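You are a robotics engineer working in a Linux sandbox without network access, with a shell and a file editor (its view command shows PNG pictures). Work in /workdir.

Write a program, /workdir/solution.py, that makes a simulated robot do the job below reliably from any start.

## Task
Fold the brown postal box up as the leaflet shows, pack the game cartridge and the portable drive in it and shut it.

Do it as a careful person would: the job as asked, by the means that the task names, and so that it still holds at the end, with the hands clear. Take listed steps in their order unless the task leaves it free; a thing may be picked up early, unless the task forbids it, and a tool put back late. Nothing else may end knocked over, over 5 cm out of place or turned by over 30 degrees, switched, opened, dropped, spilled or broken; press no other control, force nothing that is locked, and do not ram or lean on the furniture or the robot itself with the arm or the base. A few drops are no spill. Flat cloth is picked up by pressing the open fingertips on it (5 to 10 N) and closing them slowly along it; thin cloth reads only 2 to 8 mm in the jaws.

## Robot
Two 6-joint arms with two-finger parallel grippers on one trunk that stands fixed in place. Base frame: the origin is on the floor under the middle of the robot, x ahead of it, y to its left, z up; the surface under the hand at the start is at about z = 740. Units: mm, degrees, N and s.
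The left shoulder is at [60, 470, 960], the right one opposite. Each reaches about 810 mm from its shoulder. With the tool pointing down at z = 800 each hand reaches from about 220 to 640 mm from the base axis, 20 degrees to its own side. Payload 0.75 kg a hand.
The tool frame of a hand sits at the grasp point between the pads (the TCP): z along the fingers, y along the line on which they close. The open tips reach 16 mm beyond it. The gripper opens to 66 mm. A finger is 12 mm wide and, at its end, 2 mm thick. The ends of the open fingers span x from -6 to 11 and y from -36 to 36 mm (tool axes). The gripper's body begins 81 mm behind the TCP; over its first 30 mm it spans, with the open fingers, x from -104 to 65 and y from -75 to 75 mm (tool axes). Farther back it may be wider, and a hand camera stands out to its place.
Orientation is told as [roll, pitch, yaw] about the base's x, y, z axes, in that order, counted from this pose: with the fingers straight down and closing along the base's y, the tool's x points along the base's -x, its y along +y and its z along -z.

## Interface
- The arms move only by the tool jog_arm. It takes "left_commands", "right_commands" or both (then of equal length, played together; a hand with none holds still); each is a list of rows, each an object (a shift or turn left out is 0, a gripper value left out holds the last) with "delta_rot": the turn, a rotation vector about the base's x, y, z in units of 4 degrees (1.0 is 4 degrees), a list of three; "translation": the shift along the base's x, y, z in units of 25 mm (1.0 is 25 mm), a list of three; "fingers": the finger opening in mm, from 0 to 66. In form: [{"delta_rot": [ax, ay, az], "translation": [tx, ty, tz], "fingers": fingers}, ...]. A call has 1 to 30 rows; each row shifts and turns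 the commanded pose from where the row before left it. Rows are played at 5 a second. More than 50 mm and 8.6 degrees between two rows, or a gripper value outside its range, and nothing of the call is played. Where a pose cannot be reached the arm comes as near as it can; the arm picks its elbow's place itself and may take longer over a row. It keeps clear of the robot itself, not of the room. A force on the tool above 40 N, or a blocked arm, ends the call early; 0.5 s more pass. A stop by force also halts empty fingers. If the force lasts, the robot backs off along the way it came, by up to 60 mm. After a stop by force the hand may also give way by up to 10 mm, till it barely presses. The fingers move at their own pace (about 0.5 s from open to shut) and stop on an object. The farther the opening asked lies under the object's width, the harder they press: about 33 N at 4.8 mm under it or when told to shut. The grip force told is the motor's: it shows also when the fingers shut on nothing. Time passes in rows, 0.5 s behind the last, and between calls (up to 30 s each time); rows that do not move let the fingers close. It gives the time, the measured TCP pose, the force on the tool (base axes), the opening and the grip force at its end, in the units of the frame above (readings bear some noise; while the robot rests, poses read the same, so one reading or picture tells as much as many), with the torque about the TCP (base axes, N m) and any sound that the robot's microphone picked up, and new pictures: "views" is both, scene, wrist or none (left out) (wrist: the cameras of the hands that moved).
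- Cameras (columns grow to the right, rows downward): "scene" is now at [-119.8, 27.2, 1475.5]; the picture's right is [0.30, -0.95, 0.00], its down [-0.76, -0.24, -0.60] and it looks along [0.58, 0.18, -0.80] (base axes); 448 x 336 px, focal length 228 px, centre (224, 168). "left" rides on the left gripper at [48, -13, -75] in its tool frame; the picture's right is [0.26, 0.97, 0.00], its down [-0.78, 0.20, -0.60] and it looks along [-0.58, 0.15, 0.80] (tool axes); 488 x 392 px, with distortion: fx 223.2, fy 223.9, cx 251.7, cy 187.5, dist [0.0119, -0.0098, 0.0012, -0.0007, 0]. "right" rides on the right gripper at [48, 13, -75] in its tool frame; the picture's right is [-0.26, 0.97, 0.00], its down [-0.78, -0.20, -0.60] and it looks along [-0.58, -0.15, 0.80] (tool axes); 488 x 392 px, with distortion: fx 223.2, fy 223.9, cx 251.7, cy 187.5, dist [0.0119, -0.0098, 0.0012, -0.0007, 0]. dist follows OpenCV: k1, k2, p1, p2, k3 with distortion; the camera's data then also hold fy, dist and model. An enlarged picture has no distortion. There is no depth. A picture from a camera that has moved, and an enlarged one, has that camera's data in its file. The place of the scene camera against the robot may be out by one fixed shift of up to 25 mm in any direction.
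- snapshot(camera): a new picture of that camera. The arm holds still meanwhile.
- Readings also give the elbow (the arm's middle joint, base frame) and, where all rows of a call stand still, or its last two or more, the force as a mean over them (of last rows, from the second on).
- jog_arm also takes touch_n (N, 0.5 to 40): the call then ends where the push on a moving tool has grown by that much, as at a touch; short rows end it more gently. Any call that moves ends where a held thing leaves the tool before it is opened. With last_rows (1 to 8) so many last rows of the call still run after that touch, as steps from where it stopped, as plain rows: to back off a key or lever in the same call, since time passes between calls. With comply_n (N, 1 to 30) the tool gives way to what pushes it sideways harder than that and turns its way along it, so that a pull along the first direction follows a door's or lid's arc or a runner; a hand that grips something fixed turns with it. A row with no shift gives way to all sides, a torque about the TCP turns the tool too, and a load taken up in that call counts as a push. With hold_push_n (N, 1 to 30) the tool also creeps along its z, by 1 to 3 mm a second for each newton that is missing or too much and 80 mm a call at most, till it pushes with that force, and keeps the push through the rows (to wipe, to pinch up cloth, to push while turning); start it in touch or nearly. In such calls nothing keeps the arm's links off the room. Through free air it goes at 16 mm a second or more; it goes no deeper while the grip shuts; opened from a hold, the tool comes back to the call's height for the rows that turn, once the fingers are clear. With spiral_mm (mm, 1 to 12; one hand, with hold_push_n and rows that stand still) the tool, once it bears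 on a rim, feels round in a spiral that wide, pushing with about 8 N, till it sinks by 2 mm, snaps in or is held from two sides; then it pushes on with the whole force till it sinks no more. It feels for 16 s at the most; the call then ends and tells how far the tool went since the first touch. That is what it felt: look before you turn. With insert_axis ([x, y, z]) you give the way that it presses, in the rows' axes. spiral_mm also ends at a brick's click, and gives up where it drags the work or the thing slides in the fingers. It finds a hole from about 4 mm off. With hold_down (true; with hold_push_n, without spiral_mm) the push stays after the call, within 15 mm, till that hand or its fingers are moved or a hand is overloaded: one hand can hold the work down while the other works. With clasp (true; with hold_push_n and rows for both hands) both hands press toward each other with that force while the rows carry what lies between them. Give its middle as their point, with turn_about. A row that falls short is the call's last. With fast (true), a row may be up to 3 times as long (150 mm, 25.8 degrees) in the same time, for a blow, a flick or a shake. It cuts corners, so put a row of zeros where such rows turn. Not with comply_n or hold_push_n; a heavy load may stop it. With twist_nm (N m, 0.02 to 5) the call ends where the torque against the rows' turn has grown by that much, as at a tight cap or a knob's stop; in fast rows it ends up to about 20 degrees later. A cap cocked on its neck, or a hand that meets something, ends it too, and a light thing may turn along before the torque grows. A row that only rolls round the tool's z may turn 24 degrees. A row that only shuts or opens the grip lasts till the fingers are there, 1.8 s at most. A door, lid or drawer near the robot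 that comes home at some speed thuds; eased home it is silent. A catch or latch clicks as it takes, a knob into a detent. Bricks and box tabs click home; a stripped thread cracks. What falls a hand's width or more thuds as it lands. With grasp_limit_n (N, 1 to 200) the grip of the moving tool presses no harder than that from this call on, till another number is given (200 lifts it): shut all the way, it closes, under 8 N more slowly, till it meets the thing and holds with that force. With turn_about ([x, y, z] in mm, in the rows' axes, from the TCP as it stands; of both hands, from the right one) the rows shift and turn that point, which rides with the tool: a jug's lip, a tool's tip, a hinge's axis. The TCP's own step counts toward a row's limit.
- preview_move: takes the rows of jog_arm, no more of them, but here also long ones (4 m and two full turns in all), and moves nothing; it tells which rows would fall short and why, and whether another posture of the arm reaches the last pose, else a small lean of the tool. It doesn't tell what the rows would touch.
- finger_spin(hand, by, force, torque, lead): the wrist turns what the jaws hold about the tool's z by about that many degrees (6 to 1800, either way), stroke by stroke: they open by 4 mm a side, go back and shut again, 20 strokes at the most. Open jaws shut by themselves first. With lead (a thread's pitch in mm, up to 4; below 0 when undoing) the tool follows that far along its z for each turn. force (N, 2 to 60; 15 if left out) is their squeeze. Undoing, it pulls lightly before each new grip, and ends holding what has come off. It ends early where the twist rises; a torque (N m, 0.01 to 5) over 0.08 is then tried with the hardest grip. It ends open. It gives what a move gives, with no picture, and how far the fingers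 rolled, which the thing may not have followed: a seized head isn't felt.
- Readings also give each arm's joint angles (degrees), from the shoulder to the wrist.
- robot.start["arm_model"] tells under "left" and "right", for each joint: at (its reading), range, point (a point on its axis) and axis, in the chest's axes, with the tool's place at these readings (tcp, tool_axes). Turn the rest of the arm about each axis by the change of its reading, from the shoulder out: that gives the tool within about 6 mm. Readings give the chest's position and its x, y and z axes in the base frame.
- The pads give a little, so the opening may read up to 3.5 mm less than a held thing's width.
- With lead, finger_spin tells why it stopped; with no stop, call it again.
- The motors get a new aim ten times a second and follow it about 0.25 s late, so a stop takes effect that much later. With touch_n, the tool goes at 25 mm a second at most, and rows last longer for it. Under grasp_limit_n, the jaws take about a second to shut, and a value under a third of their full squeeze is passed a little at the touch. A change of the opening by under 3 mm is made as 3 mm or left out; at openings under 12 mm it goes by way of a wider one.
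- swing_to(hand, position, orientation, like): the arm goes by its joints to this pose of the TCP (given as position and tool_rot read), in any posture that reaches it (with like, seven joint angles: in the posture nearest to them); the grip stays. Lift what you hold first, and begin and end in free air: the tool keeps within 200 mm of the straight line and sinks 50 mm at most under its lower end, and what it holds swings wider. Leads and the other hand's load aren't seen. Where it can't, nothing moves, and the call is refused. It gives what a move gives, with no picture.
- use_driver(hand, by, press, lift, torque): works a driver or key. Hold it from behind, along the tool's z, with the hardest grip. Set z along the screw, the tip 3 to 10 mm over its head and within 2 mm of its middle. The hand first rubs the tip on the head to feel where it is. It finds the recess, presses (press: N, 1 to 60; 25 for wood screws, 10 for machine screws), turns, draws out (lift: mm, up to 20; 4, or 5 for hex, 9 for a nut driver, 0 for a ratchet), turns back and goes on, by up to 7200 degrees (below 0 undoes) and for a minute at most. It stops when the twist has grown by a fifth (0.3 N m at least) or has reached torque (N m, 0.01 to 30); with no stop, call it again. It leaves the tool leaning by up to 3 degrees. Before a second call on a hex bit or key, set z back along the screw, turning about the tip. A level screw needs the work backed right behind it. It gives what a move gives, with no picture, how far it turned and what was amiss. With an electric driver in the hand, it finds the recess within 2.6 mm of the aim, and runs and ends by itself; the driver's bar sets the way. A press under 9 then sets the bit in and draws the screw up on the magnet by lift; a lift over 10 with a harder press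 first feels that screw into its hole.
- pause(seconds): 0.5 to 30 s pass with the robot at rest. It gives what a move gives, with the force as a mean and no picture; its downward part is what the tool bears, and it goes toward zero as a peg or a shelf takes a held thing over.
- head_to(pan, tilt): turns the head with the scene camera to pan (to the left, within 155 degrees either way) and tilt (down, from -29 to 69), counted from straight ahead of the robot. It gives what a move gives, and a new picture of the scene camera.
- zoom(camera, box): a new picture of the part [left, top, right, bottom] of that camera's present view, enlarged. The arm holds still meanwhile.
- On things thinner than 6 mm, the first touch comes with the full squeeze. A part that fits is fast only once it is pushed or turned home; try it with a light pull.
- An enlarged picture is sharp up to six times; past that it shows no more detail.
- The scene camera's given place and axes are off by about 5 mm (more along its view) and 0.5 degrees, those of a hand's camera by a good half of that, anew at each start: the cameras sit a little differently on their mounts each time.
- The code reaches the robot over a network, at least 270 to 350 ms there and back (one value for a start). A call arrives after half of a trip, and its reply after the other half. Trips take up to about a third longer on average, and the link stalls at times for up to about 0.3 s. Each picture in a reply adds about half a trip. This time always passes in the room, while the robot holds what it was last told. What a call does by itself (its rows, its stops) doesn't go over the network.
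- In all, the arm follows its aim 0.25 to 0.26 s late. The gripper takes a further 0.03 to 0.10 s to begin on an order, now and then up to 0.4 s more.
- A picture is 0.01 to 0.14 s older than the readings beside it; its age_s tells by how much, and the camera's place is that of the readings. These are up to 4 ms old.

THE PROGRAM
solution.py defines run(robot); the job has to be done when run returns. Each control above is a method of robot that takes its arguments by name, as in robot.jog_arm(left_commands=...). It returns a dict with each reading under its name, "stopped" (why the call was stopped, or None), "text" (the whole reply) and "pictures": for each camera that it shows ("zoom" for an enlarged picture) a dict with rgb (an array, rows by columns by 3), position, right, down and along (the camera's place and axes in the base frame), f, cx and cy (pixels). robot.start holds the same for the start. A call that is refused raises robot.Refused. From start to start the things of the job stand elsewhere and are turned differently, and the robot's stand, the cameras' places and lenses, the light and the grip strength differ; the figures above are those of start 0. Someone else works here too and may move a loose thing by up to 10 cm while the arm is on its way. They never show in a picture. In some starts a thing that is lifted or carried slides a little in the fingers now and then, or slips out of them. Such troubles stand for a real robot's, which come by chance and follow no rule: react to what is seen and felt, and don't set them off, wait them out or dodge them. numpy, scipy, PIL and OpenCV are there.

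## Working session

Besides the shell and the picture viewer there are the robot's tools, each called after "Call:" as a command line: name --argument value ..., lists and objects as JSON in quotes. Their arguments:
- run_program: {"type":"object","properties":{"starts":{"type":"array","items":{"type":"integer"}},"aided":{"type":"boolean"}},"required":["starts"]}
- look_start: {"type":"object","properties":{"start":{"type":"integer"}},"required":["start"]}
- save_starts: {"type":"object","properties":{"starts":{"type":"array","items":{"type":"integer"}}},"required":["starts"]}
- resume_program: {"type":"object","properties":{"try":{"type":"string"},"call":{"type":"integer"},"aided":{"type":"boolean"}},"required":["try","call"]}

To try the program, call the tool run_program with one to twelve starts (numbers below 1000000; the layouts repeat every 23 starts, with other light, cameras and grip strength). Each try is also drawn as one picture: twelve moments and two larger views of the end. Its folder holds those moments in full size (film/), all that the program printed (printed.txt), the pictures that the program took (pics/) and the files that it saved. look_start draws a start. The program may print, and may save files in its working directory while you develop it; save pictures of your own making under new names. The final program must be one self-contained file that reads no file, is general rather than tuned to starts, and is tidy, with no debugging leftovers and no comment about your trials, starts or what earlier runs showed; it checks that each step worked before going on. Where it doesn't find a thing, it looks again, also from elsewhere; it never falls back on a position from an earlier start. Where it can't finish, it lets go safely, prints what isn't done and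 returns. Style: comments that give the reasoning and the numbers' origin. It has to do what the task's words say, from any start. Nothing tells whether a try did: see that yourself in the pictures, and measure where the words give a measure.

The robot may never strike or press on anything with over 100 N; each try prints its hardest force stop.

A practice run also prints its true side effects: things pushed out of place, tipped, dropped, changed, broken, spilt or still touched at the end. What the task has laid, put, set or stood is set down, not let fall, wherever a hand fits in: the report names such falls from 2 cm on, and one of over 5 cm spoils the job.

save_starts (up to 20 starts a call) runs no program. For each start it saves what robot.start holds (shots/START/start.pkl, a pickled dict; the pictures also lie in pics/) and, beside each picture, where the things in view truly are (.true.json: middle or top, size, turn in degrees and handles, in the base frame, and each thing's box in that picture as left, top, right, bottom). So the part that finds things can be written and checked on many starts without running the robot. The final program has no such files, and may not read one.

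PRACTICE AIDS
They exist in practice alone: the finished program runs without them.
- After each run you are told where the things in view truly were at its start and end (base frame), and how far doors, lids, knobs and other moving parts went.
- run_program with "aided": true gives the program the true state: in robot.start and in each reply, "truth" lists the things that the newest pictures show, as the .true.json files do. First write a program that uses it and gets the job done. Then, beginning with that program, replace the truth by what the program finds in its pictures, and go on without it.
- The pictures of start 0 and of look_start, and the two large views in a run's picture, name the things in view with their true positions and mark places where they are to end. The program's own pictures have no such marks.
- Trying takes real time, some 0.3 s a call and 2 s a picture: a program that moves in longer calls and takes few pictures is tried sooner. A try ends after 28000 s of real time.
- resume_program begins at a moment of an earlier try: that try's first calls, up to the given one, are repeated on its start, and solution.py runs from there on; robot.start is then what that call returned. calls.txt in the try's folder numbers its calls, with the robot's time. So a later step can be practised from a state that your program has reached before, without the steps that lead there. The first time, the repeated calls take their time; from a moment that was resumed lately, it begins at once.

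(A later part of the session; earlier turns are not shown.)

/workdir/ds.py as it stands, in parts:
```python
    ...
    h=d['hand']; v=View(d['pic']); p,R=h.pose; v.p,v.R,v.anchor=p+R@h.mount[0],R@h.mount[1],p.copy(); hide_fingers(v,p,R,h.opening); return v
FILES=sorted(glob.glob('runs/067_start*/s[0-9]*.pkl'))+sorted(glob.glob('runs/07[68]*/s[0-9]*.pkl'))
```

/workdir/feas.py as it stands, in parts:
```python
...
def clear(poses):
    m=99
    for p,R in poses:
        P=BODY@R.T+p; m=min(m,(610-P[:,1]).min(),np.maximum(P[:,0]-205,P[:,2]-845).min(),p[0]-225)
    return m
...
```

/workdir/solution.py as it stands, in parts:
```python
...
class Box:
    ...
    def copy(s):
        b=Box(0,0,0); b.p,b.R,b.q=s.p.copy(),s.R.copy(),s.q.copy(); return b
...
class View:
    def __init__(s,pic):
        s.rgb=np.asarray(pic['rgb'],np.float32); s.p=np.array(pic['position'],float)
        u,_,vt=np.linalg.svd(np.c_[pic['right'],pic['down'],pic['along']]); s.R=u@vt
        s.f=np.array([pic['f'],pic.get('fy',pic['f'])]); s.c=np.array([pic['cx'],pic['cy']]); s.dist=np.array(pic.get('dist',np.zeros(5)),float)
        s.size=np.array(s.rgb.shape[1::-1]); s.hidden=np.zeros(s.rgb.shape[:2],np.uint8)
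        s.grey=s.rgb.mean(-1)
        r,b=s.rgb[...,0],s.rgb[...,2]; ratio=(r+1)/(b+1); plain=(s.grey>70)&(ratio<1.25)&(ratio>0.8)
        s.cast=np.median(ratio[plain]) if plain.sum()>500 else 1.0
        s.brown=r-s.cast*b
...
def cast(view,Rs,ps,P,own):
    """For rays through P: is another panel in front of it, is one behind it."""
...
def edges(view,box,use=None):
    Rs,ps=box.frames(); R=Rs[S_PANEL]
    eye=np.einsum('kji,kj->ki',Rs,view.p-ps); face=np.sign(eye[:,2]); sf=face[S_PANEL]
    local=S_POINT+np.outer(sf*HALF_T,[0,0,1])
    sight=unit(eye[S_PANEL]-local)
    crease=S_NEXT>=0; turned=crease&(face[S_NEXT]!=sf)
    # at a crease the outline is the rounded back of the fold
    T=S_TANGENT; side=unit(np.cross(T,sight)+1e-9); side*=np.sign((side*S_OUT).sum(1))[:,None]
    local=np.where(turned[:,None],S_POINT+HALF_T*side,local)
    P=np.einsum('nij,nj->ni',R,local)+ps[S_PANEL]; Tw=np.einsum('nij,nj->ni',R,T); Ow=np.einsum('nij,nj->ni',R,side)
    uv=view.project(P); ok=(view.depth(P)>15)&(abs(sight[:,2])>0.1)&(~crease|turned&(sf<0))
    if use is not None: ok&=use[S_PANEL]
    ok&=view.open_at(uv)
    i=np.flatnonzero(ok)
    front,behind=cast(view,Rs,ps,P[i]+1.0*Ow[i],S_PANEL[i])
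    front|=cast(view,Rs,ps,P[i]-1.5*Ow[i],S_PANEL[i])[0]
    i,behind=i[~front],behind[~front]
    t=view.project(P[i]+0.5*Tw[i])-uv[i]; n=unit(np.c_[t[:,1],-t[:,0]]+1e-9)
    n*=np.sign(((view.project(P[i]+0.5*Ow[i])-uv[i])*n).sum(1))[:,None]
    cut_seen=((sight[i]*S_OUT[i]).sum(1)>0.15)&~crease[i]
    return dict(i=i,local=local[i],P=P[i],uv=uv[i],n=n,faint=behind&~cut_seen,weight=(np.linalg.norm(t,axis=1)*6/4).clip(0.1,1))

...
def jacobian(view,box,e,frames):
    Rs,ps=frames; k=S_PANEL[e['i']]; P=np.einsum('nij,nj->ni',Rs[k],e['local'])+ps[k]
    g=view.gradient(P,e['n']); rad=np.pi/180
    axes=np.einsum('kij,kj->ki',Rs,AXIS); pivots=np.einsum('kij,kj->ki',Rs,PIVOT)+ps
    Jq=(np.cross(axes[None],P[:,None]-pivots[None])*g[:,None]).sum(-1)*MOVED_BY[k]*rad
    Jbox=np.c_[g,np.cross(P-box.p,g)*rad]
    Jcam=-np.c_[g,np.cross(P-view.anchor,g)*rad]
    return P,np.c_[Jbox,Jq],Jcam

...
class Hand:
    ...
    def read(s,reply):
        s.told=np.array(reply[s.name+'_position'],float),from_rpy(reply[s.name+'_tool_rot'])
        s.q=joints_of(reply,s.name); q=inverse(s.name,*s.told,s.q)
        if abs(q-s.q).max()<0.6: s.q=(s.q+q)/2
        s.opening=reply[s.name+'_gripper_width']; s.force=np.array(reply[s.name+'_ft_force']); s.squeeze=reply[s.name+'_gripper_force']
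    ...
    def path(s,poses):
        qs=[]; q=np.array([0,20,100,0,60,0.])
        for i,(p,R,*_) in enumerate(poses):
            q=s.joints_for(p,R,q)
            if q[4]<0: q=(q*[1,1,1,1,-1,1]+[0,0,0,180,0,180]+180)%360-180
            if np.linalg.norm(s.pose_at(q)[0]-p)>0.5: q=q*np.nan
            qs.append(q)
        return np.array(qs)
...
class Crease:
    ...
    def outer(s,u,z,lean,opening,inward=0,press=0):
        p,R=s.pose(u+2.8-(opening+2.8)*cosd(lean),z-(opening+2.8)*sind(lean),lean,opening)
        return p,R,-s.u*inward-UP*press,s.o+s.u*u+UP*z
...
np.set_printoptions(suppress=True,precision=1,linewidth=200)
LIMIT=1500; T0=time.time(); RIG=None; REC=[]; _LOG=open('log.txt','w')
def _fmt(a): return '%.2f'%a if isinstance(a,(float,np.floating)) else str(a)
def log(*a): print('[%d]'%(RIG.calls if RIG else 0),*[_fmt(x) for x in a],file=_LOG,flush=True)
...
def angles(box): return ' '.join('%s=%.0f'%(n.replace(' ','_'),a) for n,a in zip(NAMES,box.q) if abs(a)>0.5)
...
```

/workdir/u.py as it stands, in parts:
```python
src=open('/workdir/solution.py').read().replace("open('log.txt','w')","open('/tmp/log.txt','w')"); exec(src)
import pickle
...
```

View /tmp/m.png

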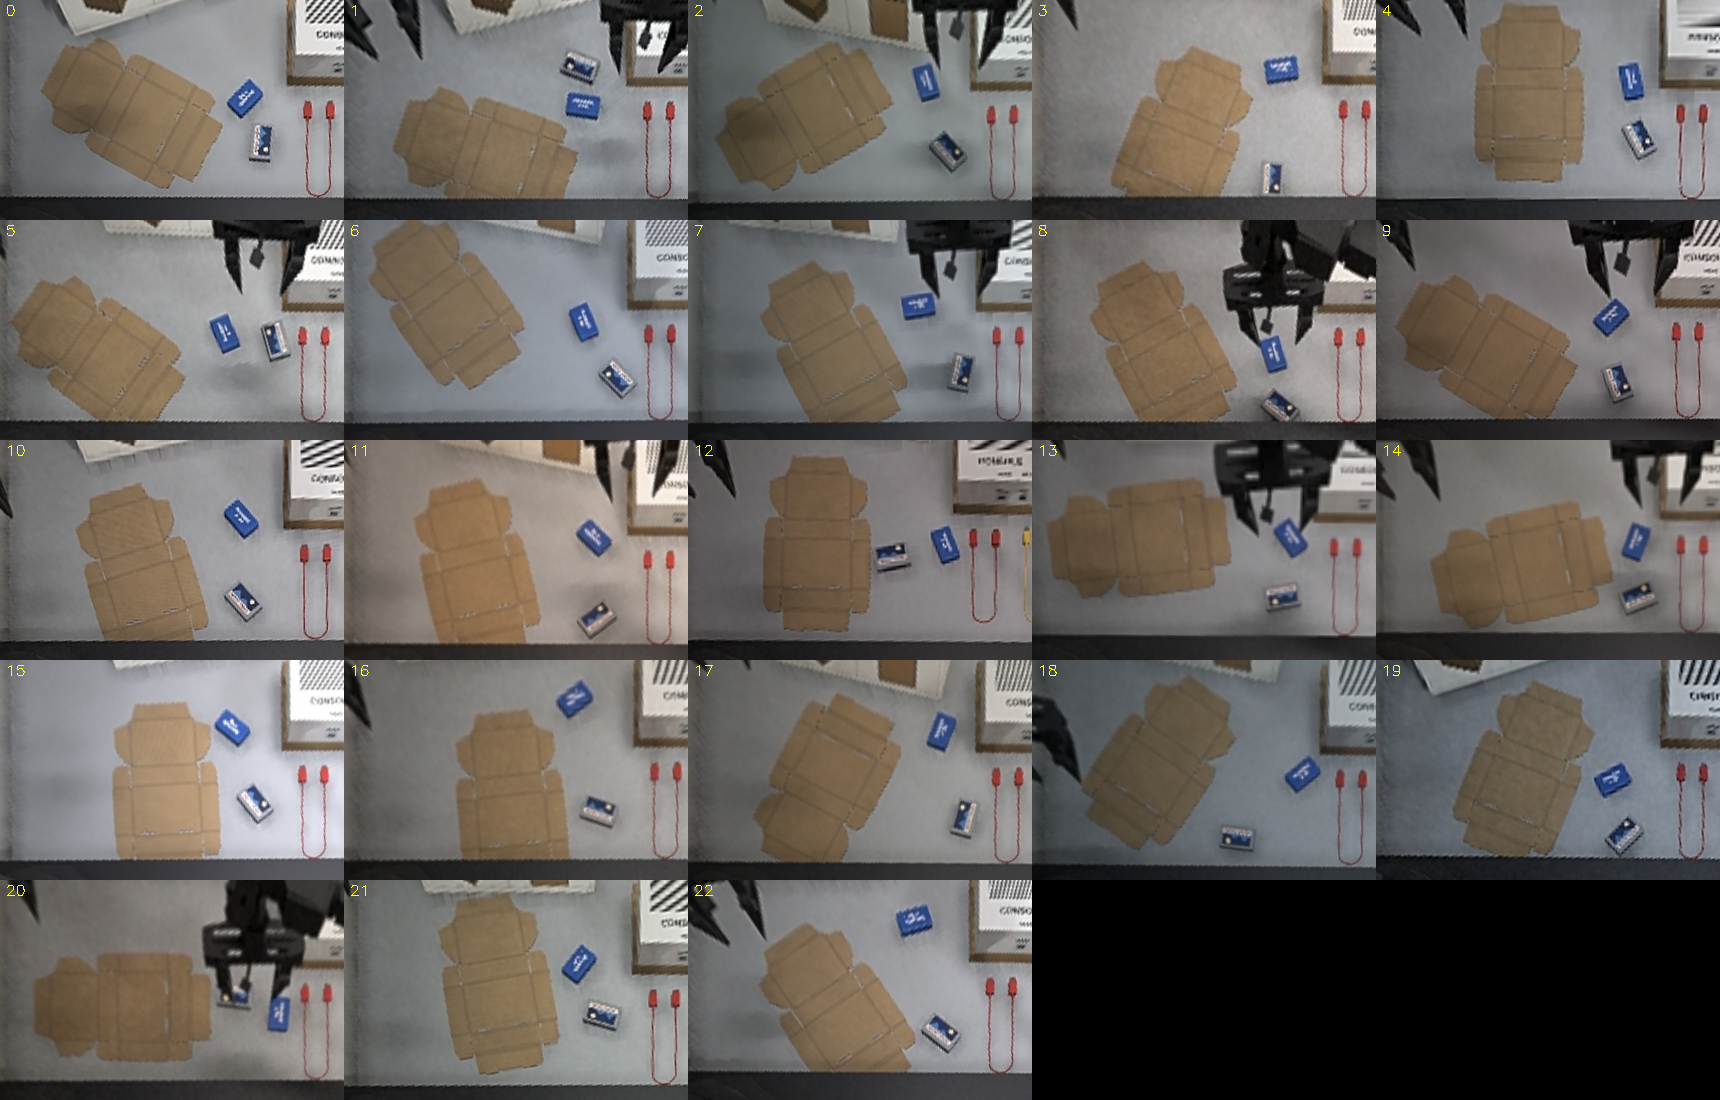

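View /tmp/m2.png

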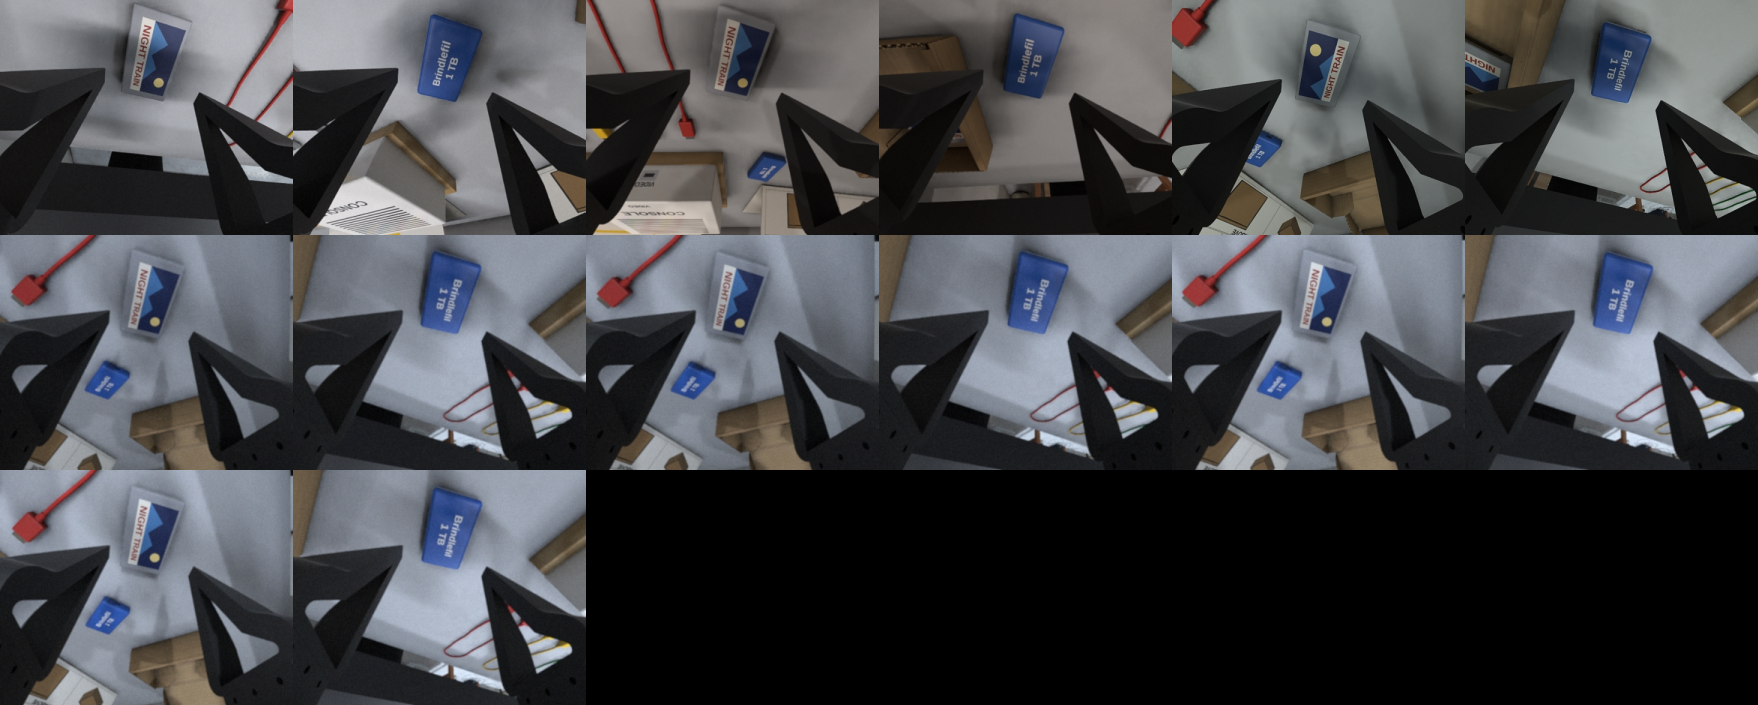

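```bash
mkdir -p /workdir/src && cd /workdir && cat > src/a_model.py <<'E'
"""Fold the postal box as its leaflet shows, pack the cartridge and the drive, and shut it.

The left hand does all the work, since the blank lies beyond the right arm's reach. The box is
kept as a model of hinged panels that is fitted to a hand-camera picture before and after every
step. Card springs back by about half, so each crease is folded well past where it is to stay.
Units are mm, degrees and N, in the base frame unless a comment says otherwise.
"""
import re

import cv2
import numpy as np
from scipy.ndimage import gaussian_filter1d
from scipy.spatial.transform import Rotation

TABLE = 740.0
UP = np.array([0, 0, 1.0])


class Halted(Exception):
    """A move was stopped or cannot be made; the step may be tried again."""


class Failed(Exception):
    """The job cannot go on."""


def sind(angle):
    return np.sin(np.radians(angle))


def cosd(angle):
    return np.cos(np.radians(angle))


def wrap(angle):
    return (angle + 180) % 360 - 180


def norm(vector):
    return np.linalg.norm(vector, axis=-1)


def unit(vector):
    return np.asarray(vector, float) / norm(vector)[..., None]


def rotv(vector):
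    return Rotation.from_rotvec(vector, degrees=True).as_matrix()


def turn_between(start, end):
    return Rotation.from_matrix(end @ start.T).as_rotvec(degrees=True)


# ------------------------------------------------------------------ the box
# The blank as measured in enlarged pictures of it lying flat. The box's frame has its origin in
# the middle of the base, y toward the lid and z up; the card is 3 mm thick.
HALF_T = 1.5
SIDE_X, FRONT_Y, EAR_Y, EAR_X = 86.5, 64.0, 60.7, 132.6
WALL_Y, INNER_Y, LID_Y = 112.1, 163.4, 230.2


def mirror(points):
    return [(-x, y) for x, y in reversed(points)]


def symmetric(points):
    return points + mirror(points)


SIDE = [(SIDE_X, -EAR_Y), (134.6, -EAR_Y), (134.6, EAR_Y), (SIDE_X, EAR_Y)]
FRONT_EAR = [(89.7, -EAR_Y), (89.7, -119.2), (122.6, -119.2), (EAR_X, -99), (EAR_X, -EAR_Y)]
BACK_EAR = [(EAR_X, EAR_Y), (EAR_X, 97), (122.5, 117), (89.1, 117), (89.1, EAR_Y)]
WING = [(82.1, 117.8), (90, 120), (97.9, 125.4), (105.8, 134.2), (113.7, 146.4), (121.7, 162.6),
        (121.7, 208.4), (82.1, 223.5)]
INNER = [(29.7, -INNER_Y), (31.8, -166.3), (63.1, -166.3), (65.2, -INNER_Y), (81.1, -INNER_Y), (83.8, -119.1)]
SLOT = [(29.4, -57.9), (29.4, -54), (65.4, -54), (65.4, -57.9)]
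# name: parent, a point on the crease, the crease's direction, outline (anticlockwise)
PANELS = {
    'base': (None, (0, 0), (1, 0), symmetric([(SIDE_X, -FRONT_Y), (SIDE_X, FRONT_Y)])),
    'side-': ('base', (-SIDE_X, 0), (0, 1), mirror(SIDE)),
    'side+': ('base', (SIDE_X, 0), (0, -1), SIDE),
    'front ear-': ('side-', (0, -EAR_Y), (-1, 0), mirror(FRONT_EAR)),
    'front ear+': ('side+', (0, -EAR_Y), (-1, 0), FRONT_EAR),
    'back ear-': ('side-', (0, EAR_Y), (1, 0), mirror(BACK_EAR)),
    'back ear+': ('side+', (0, EAR_Y), (1, 0), BACK_EAR),
    'front': ('base', (0, -FRONT_Y), (-1, 0), symmetric([(87.7, -WALL_Y), (87.7, -FRONT_Y)])),
    'top': ('front', (0, -WALL_Y), (-1, 0), symmetric([(83.8, -119.1), (83.8, -WALL_Y)])),
    'inner': ('top', (0, -119.1), (-1, 0), symmetric(INNER)),
    'back': ('base', (0, FRONT_Y), (1, 0), symmetric([(86.3, FRONT_Y), (86.3, WALL_Y)])),
    'lid': ('back', (0, WALL_Y), (1, 0), symmetric([(82.1, WALL_Y), (82.1, LID_Y)])),
    'wing-': ('lid', (-82.1, 0), (0, 1), mirror(WING)),
    'wing+': ('lid', (82.1, 0), (0, -1), WING),
    'flap': ('lid', (0, LID_Y), (1, 0), symmetric([(77.2, LID_Y), (65.3, 269.4)])),
}
NAMES = list(PANELS)
INDEX = {name: k for k, name in enumerate(NAMES)}
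PARENT = np.array([INDEX.get(panel[0], -1) for panel in PANELS.values()])
PIVOT = np.array([(*panel[1], 0) for panel in PANELS.values()], float)
AXIS = np.array([(*panel[2], 0) for panel in PANELS.values()], float)
CROSS = np.cross(np.eye(3), AXIS[:, None])
OUTLINES = [panel[3] for panel in PANELS.values()]


def hinge_chains():
    """For each panel, the creases that move it."""
    chains = np.zeros((len(NAMES), len(NAMES)), bool)
    for k in range(1, len(NAMES)):
        chains[k] = chains[PARENT[k]]
        chains[k, k] = True
    return chains


MOVED_BY = hinge_chains()


def panel_frames(R, p, q):
    """Axes and origin of every panel, for one pose of the box or a stack of them."""
    a = q[..., None, None]
    turns = np.eye(3) + sind(a) * CROSS + (1 - cosd(a)) * (CROSS @ CROSS)
    Rs, ps = [R], [p]
    for k in range(1, len(NAMES)):
        Rs.append(Rs[PARENT[k]] @ turns[..., k, :, :])
        ps.append(ps[PARENT[k]] + (Rs[PARENT[k]] - Rs[k]) @ PIVOT[k])
    return np.stack(Rs, -3), np.stack(ps, -2)


class Box:
    """The pose of the base and the angle of every crease (0 is flat, 90 is folded)."""

    def __init__(self, x, y, yaw):
        self.p = np.array([x, y, TABLE + HALF_T])
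        self.R = rotv([0, 0, yaw])
        self.q = np.zeros(len(NAMES))

    def __getitem__(self, name):
        return self.q[INDEX[name]]

    @property
    def yaw(self):
        return np.degrees(np.arctan2(self.R[1, 0], self.R[0, 0]))

    def frames(self):
        return panel_frames(self.R, self.p, self.q)

    def frame(self, name):
        Rs, ps = self.frames()
        return Rs[INDEX[name]], ps[INDEX[name]]

    def at(self, name, point):
        """Where a point of a panel, given as on the flat blank, now is."""
        R, p = self.frame(name)
        return np.asarray(point, float) @ R.T + p

    def folded(self, angles=(), **more):
        """A copy with some creases at other angles."""
        new = Box(0, 0, 0)
        new.p, new.R, new.q = self.p.copy(), self.R.copy(), self.q.copy()
        for name, angle in dict(angles, **more).items():
            new.q[INDEX[name]] = angle
        return new

    def turned(self, point, turn, rise=0):
        """A copy turned about a point of the base, by a rotation vector in the box's axes."""
        new, centre, T = self.folded(), self.at('base', point), rotv(self.R @ turn)
        new.R, new.p = T @ self.R, centre + T @ (self.p - centre) + UP * rise
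        return new

    def toward(self, goal, share):
        """A copy slid and turned part of the way to a goal, about the middle of the blank."""
        new, middle = self.folded(), np.array([0, 50, 0.0])
        new.R = rotv([0, 0, share * wrap(goal.yaw - self.yaw)]) @ self.R
        new.p = (1 - share) * self.at('base', middle) + share * goal.at('base', middle) - new.R @ middle
        return new

    def steps_to(self, goal):
        """Rows needed to slide to a goal at 10 mm or 3.5 degrees a row."""
        return int(max(norm(self.p - goal.p) / 10, abs(wrap(self.yaw - goal.yaw)) / 3.5)) + 3


# Maps of the flat blank, 4 px a millimetre: the panel at each place, and the distance to each panel.
MAP_SCALE, MAP_CORNER = 4, np.array([-150, -180])


def panel_map():
    labels = np.full((470 * MAP_SCALE, 300 * MAP_SCALE), -1, np.int32)
    for label, outline in [*enumerate(OUTLINES), (-1, SLOT), (-1, mirror(SLOT))]:
        corners = np.round((outline - MAP_CORNER) * MAP_SCALE * 8 - 4).astype(np.int32)
        cv2.fillPoly(labels, [corners], label, shift=3)
    return labels


def look_up(image, xy):
    cell = ((xy - MAP_CORNER) * MAP_SCALE).astype(int)
    return image[cell[..., 1].clip(0, image.shape[0] - 1), cell[..., 0].clip(0, image.shape[1] - 1)]


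LABELS = panel_map()
COVERS = [cv2.dilate((LABELS == k).astype(np.uint8), np.ones((3, 3), np.uint8)) > 0 for k in range(len(NAMES))]


def rim_samples(step=3.0):
    """Points along all outlines, once for each face: panel, neighbour, face, place, tangent, outward."""
    rows = []
    for k, outline in [*enumerate(OUTLINES), (0, SLOT), (0, mirror(SLOT))]:
        for a, b in zip(np.array(outline, float), np.roll(outline, -1, 0)):
            tangent = unit(b - a)
            out = np.array([tangent[1], -tangent[0]])
            count = max(1, round(norm(b - a) / step))
            for point in a + np.outer((np.arange(count) + 0.5) / count, b - a):
                beside = look_up(LABELS, point + 0.7 * out)
                rows += [(k, beside, face, *point, 0, *tangent, 0, *out, 0) for face in (1, -1)]
    rows = np.array(rows, float)
    return rows[:, 0].astype(int), rows[:, 1].astype(int), rows[:, 2], rows[:, 3:6], rows[:, 6:9], rows[:, 9:]


RIM_PANEL, RIM_NEXT, RIM_FACE, RIM_POINT, RIM_TANGENT, RIM_OUT = rim_samples()


def slab(outline):
    """Points round both faces of a panel, close enough to be clipped one by one at the camera."""
    ring = [np.linspace(a, b, int(norm(b - a) / 45) + 1, endpoint=False)
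            for a, b in zip(np.array(outline, float), np.roll(outline, -1, 0))]
    return np.array([(*point, z) for point in np.concatenate(ring) for z in (HALF_T, -HALF_T)])


SLABS = [slab(outline) for outline in OUTLINES]


E
cat > src/b_vision.py <<'E'
# ------------------------------------------------------------------ pictures
class View:
    """A picture with its camera, whose pose the fits may correct about the point `anchor`."""

    def __init__(self, picture):
        self.rgb = np.asarray(picture['rgb'], np.float32)
        self.p = np.array(picture['position'], float)
        self.anchor = self.p.copy()
        u, _, vt = np.linalg.svd(np.c_[picture['right'], picture['down'], picture['along']])
        self.R = u @ vt
        self.f = np.array([picture['f'], picture.get('fy', picture['f'])])
        self.c = np.array([picture['cx'], picture['cy']])
        self.dist = np.array(picture.get('dist', np.zeros(5)), float)
        self.size = np.array(self.rgb.shape[1::-1])
        self.hidden = np.zeros(self.rgb.shape[:2], np.uint8)
        # Table and walls are grey, which gives the camera's colour cast. With that taken out, red
        # minus blue is nothing on them, about 0.4 of the brightness on card and negative on blue.
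        self.grey = self.rgb.mean(-1)
        red, blue = self.rgb[..., 0], self.rgb[..., 2]
        ratio = (red + 1) / (blue + 1)
        plain = (self.grey > 55) & (ratio > 0.75) & (ratio < 1.25)
        self.brown = red - blue * (np.median(ratio[plain]) if plain.sum() > 500 else 1)
        self.tint = cv2.blur(self.brown, (3, 3)) / (cv2.blur(self.grey, (3, 3)) + 8)

    def project(self, points):
        d = (np.asarray(points, float) - self.p) @ self.R
        z = np.maximum(d[..., 2], 1e-3)
        x, y = (d[..., 0] / z).clip(-50, 50), (d[..., 1] / z).clip(-50, 50)
        k1, k2, p1, p2, _ = self.dist
        r2 = np.minimum(x * x + y * y, 2.5)
        gain = 1 + k1 * r2 + k2 * r2 * r2
        return self.c + self.f * np.stack([x * gain + 2 * p1 * x * y + p2 * (r2 + 2 * x * x),
                                           y * gain + 2 * p2 * x * y + p1 * (r2 + 2 * y * y)], -1)

    def depth(self, points):
        return (points - self.p) @ self.R[:, 2]

    def sample(self, image, uv, mode=cv2.INTER_LINEAR):
        grid = (np.asarray(uv) - 0.5).astype(np.float32).reshape(len(uv), -1, 2)
        return cv2.remap(image, grid, None, mode, borderMode=cv2.BORDER_REPLICATE).reshape(uv.shape[:-1])

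    def shows(self, uv):
        inside = ((uv > 2) & (uv < self.size - 2)).all(-1)
        return inside & (self.sample(self.hidden, uv.clip(0, self.size), cv2.INTER_NEAREST) == 0)

    def hide(self, points, grow):
        points = points[self.depth(points) > 3]
        if len(points) >= 3:
            hull = cv2.convexHull(self.project(points).clip(-4000, 4000).astype(np.int32))
            cv2.fillConvexPoly(self.hidden, hull, 1)
            cv2.polylines(self.hidden, [hull], True, 1, 2 * grow + 1)

    def hide_fingers(self, p, R, opening):
        # Sections of a finger as the hand camera shows it: z, x from and to, y from and to.
        sections = [(16, -1.5, 8, 0, 2.8), (-20, -14, 16.2, 3.1, 15.5), (-38, -20, 22, 4.7, 22),
                    (-52, -28, 31, 6, 26), (-64, -26, 29, 7, 26), (-85, -18, 22, 7, 26)]
        for side in (-1, 1):
            finger = np.array([(x, side * (opening / 2 + y), z)
                               for z, x0, x1, y0, y1 in sections for x in (x0, x1) for y in (y0, y1)])
            self.hide(finger[:12] @ R.T + p, 3)
            self.hide(finger[8:] @ R.T + p, 9)

    def gradient(self, points, normals):
        """Pixels that each point's image moves along its normal, per millimetre in x, y and z."""
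        d, m = (points - self.p) @ self.R, normals * self.f
        z = d[:, 2:]
        return np.c_[m / z, -(m * d[:, :2]).sum(1, keepdims=True) / z ** 2] @ self.R.T

    def correct(self, change):
        turn = rotv(change[3:])
        self.p = self.anchor + change[:3] + turn @ (self.p - self.anchor)
        self.R, self.anchor = turn @ self.R, self.anchor + change[:3]

    def from_above(self, image, centre, reach, step, z):
        """The image laid out on a level plane (0 where unseen), with each cell's place."""
        across = np.arange(-reach, reach, step)
        places = np.stack(np.meshgrid(centre[0] + across, centre[1] + across, [z]), -1)[:, :, 0]
        uv = self.project(places)
        seen = self.shows(uv) & (self.depth(places) > 10)
        return (self.sample(image, uv) * seen).astype(np.float32), seen, places


def cardness(view):
    """+1 on card, -1 off it and 0 where the fingers or darkness leave it open."""
    return ((view.tint - 0.17) / 0.08).clip(-1, 1) * ((view.grey - 25) / 20).clip(0, 1) * (view.hidden == 0)


def silhouettes(view, Rs, ps, shrink):
    """The model's shadow in the picture at a lower resolution, for each of a stack of poses."""
    corners = []
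    for k, points in enumerate(SLABS):
        d = (points @ Rs[:, k].swapaxes(1, 2) + ps[:, k, None] - view.p) @ view.R
        uv = (d[..., :2] / np.maximum(d[..., 2:], 8) * view.f + view.c) / shrink - 0.5
        near = (uv.max(1) > 0).all(1) & (uv.min(1) < view.size / shrink).all(1) & (d[..., 2].max(1) > 8)
        corners.append((np.round(uv * 8).astype(np.int32), near))
    for i in range(len(Rs)):
        mask = np.zeros(view.size[::-1] // shrink, np.uint8)
        for uv, near in corners:
            if near[i]:
                cv2.fillConvexPoly(mask, cv2.convexHull(uv[i]), 1, shift=3)
        yield mask


def varied(box, about, x):
    """Poses of the box after changes x: shift in x and y, turn about a point, then the creases."""
    turn = rotv(x[..., 2:3] * UP)
    return turn @ box.R, about + turn @ (box.p - about) + x[..., :3] * [1, 1, 0], box.q + x[..., 3:]


def search(view, box, about, spread, count, shrink=3):
    """The change, within about `spread`, for which the model best covers the brown in the picture."""
    size = tuple(int(n) for n in view.size // shrink)
    evidence = cv2.resize(cardness(view)[:size[1] * shrink, :size[0] * shrink].astype(np.float32), size,
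                          interpolation=cv2.INTER_AREA)
    # Far pixels stand for more card. The weight makes a millimetre's misfit along 100 mm of a
    # near edge cost about as much as one spread's departure from what was expected.
    pixels = np.stack(np.meshgrid(*map(np.arange, size)), -1) * shrink
    sinking = -(np.dstack([(pixels - view.c) / view.f, np.ones(size[::-1])]) @ view.R[2])
    evidence *= ((view.p[2] - TABLE) / np.maximum(sinking, 0.25) / 120).clip(0.5, 3) / 40
    free = np.flatnonzero(spread > 0)
    random = np.random.default_rng(0)
    elite, cover = np.zeros((1, len(free))), np.eye(len(free)) * 1.5
    for _ in range(7):
        # Each round scatters about the best so far, so that several rival fits can live on.
        tried = elite[random.integers(len(elite), size=count)]
        tried = np.r_[elite[:4], tried + random.multivariate_normal(0 * elite[0], cover, count)]
        x = np.zeros((len(tried), len(spread)))
        x[:, free] = tried * spread[free]
        masks = silhouettes(view, *panel_frames(*varied(box, about, x)), shrink)
        score = np.array([np.vdot(evidence, mask) for mask in masks]) - 2.5 * np.log1p(tried ** 2 / 4).sum(1)
        order = np.argsort(-score)[:count // 12]
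        elite = tried[order]
        cover = 0.6 * np.cov(elite.T) + 0.05 * cover
    return x[order[0]]


def cast_rays(view, Rs, ps, points, own):
    """For the ray through each point: is another panel in front of it, and is one behind it?"""
    front, behind = np.zeros((2, len(points)), bool)
    sight = points - view.p
    for k in range(len(NAMES)):
        eye, d = (view.p - ps[k]) @ Rs[k], sight @ Rs[k]
        for z in (HALF_T, -HALF_T):
            t = ((z - eye[2]) / np.where(abs(d[:, 2]) < 1e-6, 1e-6, d[:, 2])).clip(-1, 20)
            hit = look_up(COVERS[k], eye[:2] + t[:, None] * d[:, :2]) & (t > 0) & (own != k)
            nearer = (t - 1) * norm(sight) < -2
            front |= hit & nearer
            behind |= hit & ~nearer
    return front, behind


class Edges:
    """The model's visible edge points, and where the picture has edges near them."""

    def __init__(self, view, box, radius):
        Rs, ps = box.frames()
        eye = np.einsum('kji,kj->ki', Rs, view.p - ps)
        sight = unit(eye[RIM_PANEL] - RIM_POINT)
        normal = RIM_FACE[:, None] * UP
        crease = RIM_NEXT >= 0
        angle = box.q[np.where(RIM_NEXT == PARENT[RIM_PANEL], RIM_PANEL, RIM_NEXT)]
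        # Two surfaces meet at each point: a face, and the cut or the neighbour's face. Where one
        # of them looks at the camera it is a contour; where both do, a step in brightness.
        own = eye[RIM_PANEL, 2] * RIM_FACE > HALF_T
        other = np.where(crease, eye[RIM_NEXT, 2] * RIM_FACE > HALF_T, (sight * RIM_OUT).sum(1) > 0)
        outside = RIM_FACE * angle < 0
        contour = np.where(crease, own & ~other & outside, own != other)
        ridge = own & other & np.where(crease, (abs(angle) > 30) & (RIM_PANEL > RIM_NEXT),
                                       (sight * RIM_OUT).sum(1) > 0.3)
        aside = unit(np.cross(RIM_TANGENT, sight) + 1e-9)
        aside *= np.sign((aside * (RIM_OUT + normal * ~crease[:, None])).sum(1) + 1e-9)[:, None]
        corner = normal - RIM_OUT * (RIM_FACE * np.tan(np.radians(angle.clip(-120, 120) / 2)) * crease)[:, None]
        corner = np.where(outside[:, None], unit(corner), corner)
        local = RIM_POINT + HALF_T * np.where((crease & contour)[:, None], aside, corner)
        points, tangent, aside = (np.einsum('nij,nj->ni', Rs[RIM_PANEL], v) for v in (local, RIM_TANGENT, aside))
        points += ps[RIM_PANEL]
        i = np.flatnonzero((contour | ridge) & (view.depth(points) > 15) & view.shows(view.project(points)))
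        covered, backed = cast_rays(view, Rs, ps, points[i] + aside[i], RIM_PANEL[i])
        covered |= cast_rays(view, Rs, ps, points[i] - aside[i], RIM_PANEL[i])[0]
        self.clear = (contour[i] & ~backed)[~covered]
        i = i[~covered]
        self.panel, self.local, self.uv = RIM_PANEL[i], local[i], view.project(points[i])
        along = view.project(points[i] + 0.5 * tangent[i]) - self.uv
        self.normal = unit(along[:, ::-1] * [1, -1] + 1e-9)
        self.normal *= np.sign(((view.project(points[i] + aside[i]) - self.uv) * self.normal).sum(1))[:, None]
        # Points that crowd into a few pixels, and edges of card on card, count for less.
        self.weight = (norm(along) * 1.5).clip(0.1, 1) * np.where(self.clear, 1, 0.4)
        self.offset, self.strength = self.measure(view, radius) if len(i) else np.zeros((2, 0, 3))

    def measure(self, view, radius):
        """The three likeliest edges within `radius` px across each point, and how plain they are."""
        s = np.arange(-radius - 4, radius + 4.1, 0.5)
        uv = self.uv[:, None] + s[:, None] * self.normal[:, None]
        brown, grey, tint = (view.sample(image, uv) for image in (view.brown, view.grey, view.tint))
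        before = lambda profile, by: np.roll(gaussian_filter1d(profile, 3, axis=1), by, axis=1)
        slope = lambda profile: gaussian_filter1d(profile, 2, axis=1, order=1)
        on_card = ((before(tint, 6) - 0.1) * 10).clip(0, 1)
        off_card = ((0.25 - before(tint, -6)) * 10).clip(0, 1)
        fall = -5 * slope(brown) / (np.maximum(before(brown, 5), 0) + 6) * off_card
        step = 15 * abs(slope(grey)) / (before(grey, 0) + 15) * (1 - off_card)
        score = np.where(self.clear[:, None], fall, step) * on_card
        a, b, c = score[:, :-2], score[:, 1:-1], score[:, 2:]
        peak = (b > a) & (b >= c) & (b > 0.2) & (abs(s[1:-1]) <= radius) & view.shows(uv[:, 1:-1])
        offset = s[1:-1] + 0.25 * (a - c) / np.minimum(a - 2 * b + c, -1e-6)
        strength = np.where(peak, np.minimum(b / 0.6, 1), 0)
        best = np.argsort(-strength * (1 - 0.5 * abs(offset) / radius), axis=1)[:, :3]
        return np.take_along_axis(offset, best, 1), np.take_along_axis(strength, best, 1)

    def matched(self):
        return ((abs(self.offset) < 2) & (self.strength > 0)).any(1)


def refine(view, box, about, spread, x, radii):
    """Fit the model's edges to the picture's. `x` is the change as in varied(), followed by the
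    camera's shift and turn; `spread` is how far each is expected. Gives the box, x and its doubt."""
    x, spread = x.copy(), spread.clip(1e-3)
    new = box.folded()
    new.R, new.p, new.q = varied(box, about, x[:-6])
    for radius in radii:
        edges = Edges(view, new, radius)
        for width in radius * np.array([0.7, 0.5, 0.35, 0.25, 0.2]):
            Rs, ps = new.frames()
            points = np.einsum('nij,nj->ni', Rs[edges.panel], edges.local) + ps[edges.panel]
            g = view.gradient(points, edges.normal)
            axes, pivots = np.einsum('kij,kj->ki', Rs, AXIS), np.einsum('kij,kj->ki', Rs, PIVOT) + ps
            J = np.c_[g[:, :2], np.radians(np.cross(points - about - x[:3] * [1, 1, 0], g)[:, 2]),
                      np.radians((np.cross(axes, points[:, None] - pivots) * g[:, None]).sum(-1)) * MOVED_BY[edges.panel],
                      -g, -np.radians(np.cross(points - view.anchor, g))]
            miss = edges.offset - ((view.project(points) - edges.uv) * edges.normal).sum(1)[:, None]
            belief = edges.strength / (1 + (miss / width) ** 2) ** 2
            weight = np.minimum(belief.sum(1), 1) * edges.weight / (2.5 * width) ** 2
            pull = weight * (belief * miss).sum(1) / (belief.sum(1) + 1e-9)
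            H = np.diag(spread ** -2.0) + J.T @ (J * weight[:, None])
            step = np.linalg.solve(H, J.T @ pull - x / spread ** 2)
            x += step
            new.R, new.p, new.q = varied(box, about, x[:-6])
            view.correct(step[-6:])
    return new, x, np.sqrt(np.diag(np.linalg.inv(H)))


def agreement(view, box):
    """The share of the model's outline that the picture bears out (0 if too little is in view)."""
    edges = Edges(view, box, 3)
    weight = edges.weight * edges.clear
    return (weight * edges.matched()).sum() / max(weight.sum(), 12)


# A hand camera's pose, once calibrated, is still out by about this much as the posture changes.
CAMERA_SPREAD = np.array([1, 1, 0.7, 0.3, 0.3, 0.3])


def locate(view, box, shift, turn, angles, about=(0, 0, 0), count=200):
    """Fit the box to a view, given how far it may have slid, turned about a point and folded."""
    about = box.at('base', about)
    spread = np.r_[shift, shift, turn, [angles.get(name, 0) for name in NAMES]]
    x = search(view, box, about, spread, count) if shift > 2 else np.zeros(len(spread))
    spread[3:] = np.maximum(spread[3:], 1.0 * (abs(box.q) > 25))
    return refine(view, box, about, np.r_[spread, CAMERA_SPREAD], np.r_[x, np.zeros(6)], (9, 6, 4, 3))


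E
cat > tv.py <<'E'
import sys,time,glob,os,pickle,collections
old={}; exec(open('/workdir/solution_old.py').read().replace("open('log.txt','w')","open('/tmp/log.txt','w')"),old)
exec(open('src/a_model.py').read()+open('src/b_vision.py').read())
np.set_printoptions(suppress=True,precision=1,linewidth=200); cv2.setNumThreads(1)
def mkbox(d,B=Box):
    b=B(0,0,0); b.__dict__.update({k:np.array(v) for k,v in d.items()}); return b
def load(f):
    d=pickle.load(open(f,'rb')); h=object.__new__(old['Hand']); h.__dict__.update(d['hand']); d['hand']=h; d['prior']=mkbox(d['prior']); d['true']=mkbox(d['true']); d['tag']=os.path.basename(f)[5:-4]; d['f']=f[5:]
    return d
def mkview(d):
    h=d['hand']; v=View(d['pic']); p,R=h.pose; v.p,v.R,v.anchor=p+R@h.mount[0],R@h.mount[1],p.copy(); v.hide_fingers(p,R,h.opening); return v
def draw(v,box,sc=1,text=''):
    im=cv2.resize((255*(v.rgb/255)**0.75).astype(np.uint8),None,fx=sc,fy=sc,interpolation=cv2.INTER_CUBIC).copy(); e=Edges(v,box,3)
    for uv,g,c in zip(e.uv,e.matched(),e.clear): cv2.circle(im,tuple(np.round((uv*sc-.5)*8).astype(int)),8,((0,255,0) if c else (0,255,255)) if g else ((255,0,0) if c else (255,0,255)),-1,cv2.LINE_AA,3)
    cv2.putText(im,text,(4,14),0,0.45,(255,255,0)); return im
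tile=old['tile']
FILES=sorted(glob.glob('runs/067_start*/s[0-9]*.pkl'))+sorted(glob.glob('runs/078*/s[0-9]*.pkl'))
E
cp solution.py solution_old.py; cat > /tmp/a.py <<'E'
exec(open('tv.py').read())
ims=[]
for f in [f for f in FILES if '067_start6' in f][3:52:2]:
    d=load(f); v=mkview(d); t0=time.time(); b,x,sd=refine(v,d['true'],d['true'].p,np.r_[1,1,.4,np.zeros(15),CAMERA_SPREAD],np.zeros(24),(6,4,3)); t=time.time()-t0
    ims.append(draw(v,b,1,'%s %.2f %.2fs'%(d['tag'],agreement(v,b),t)))
tile(ims[:20],5,'/tmp/m.png')
E
python3 /tmp/a.py
```

```text
(no output)
```

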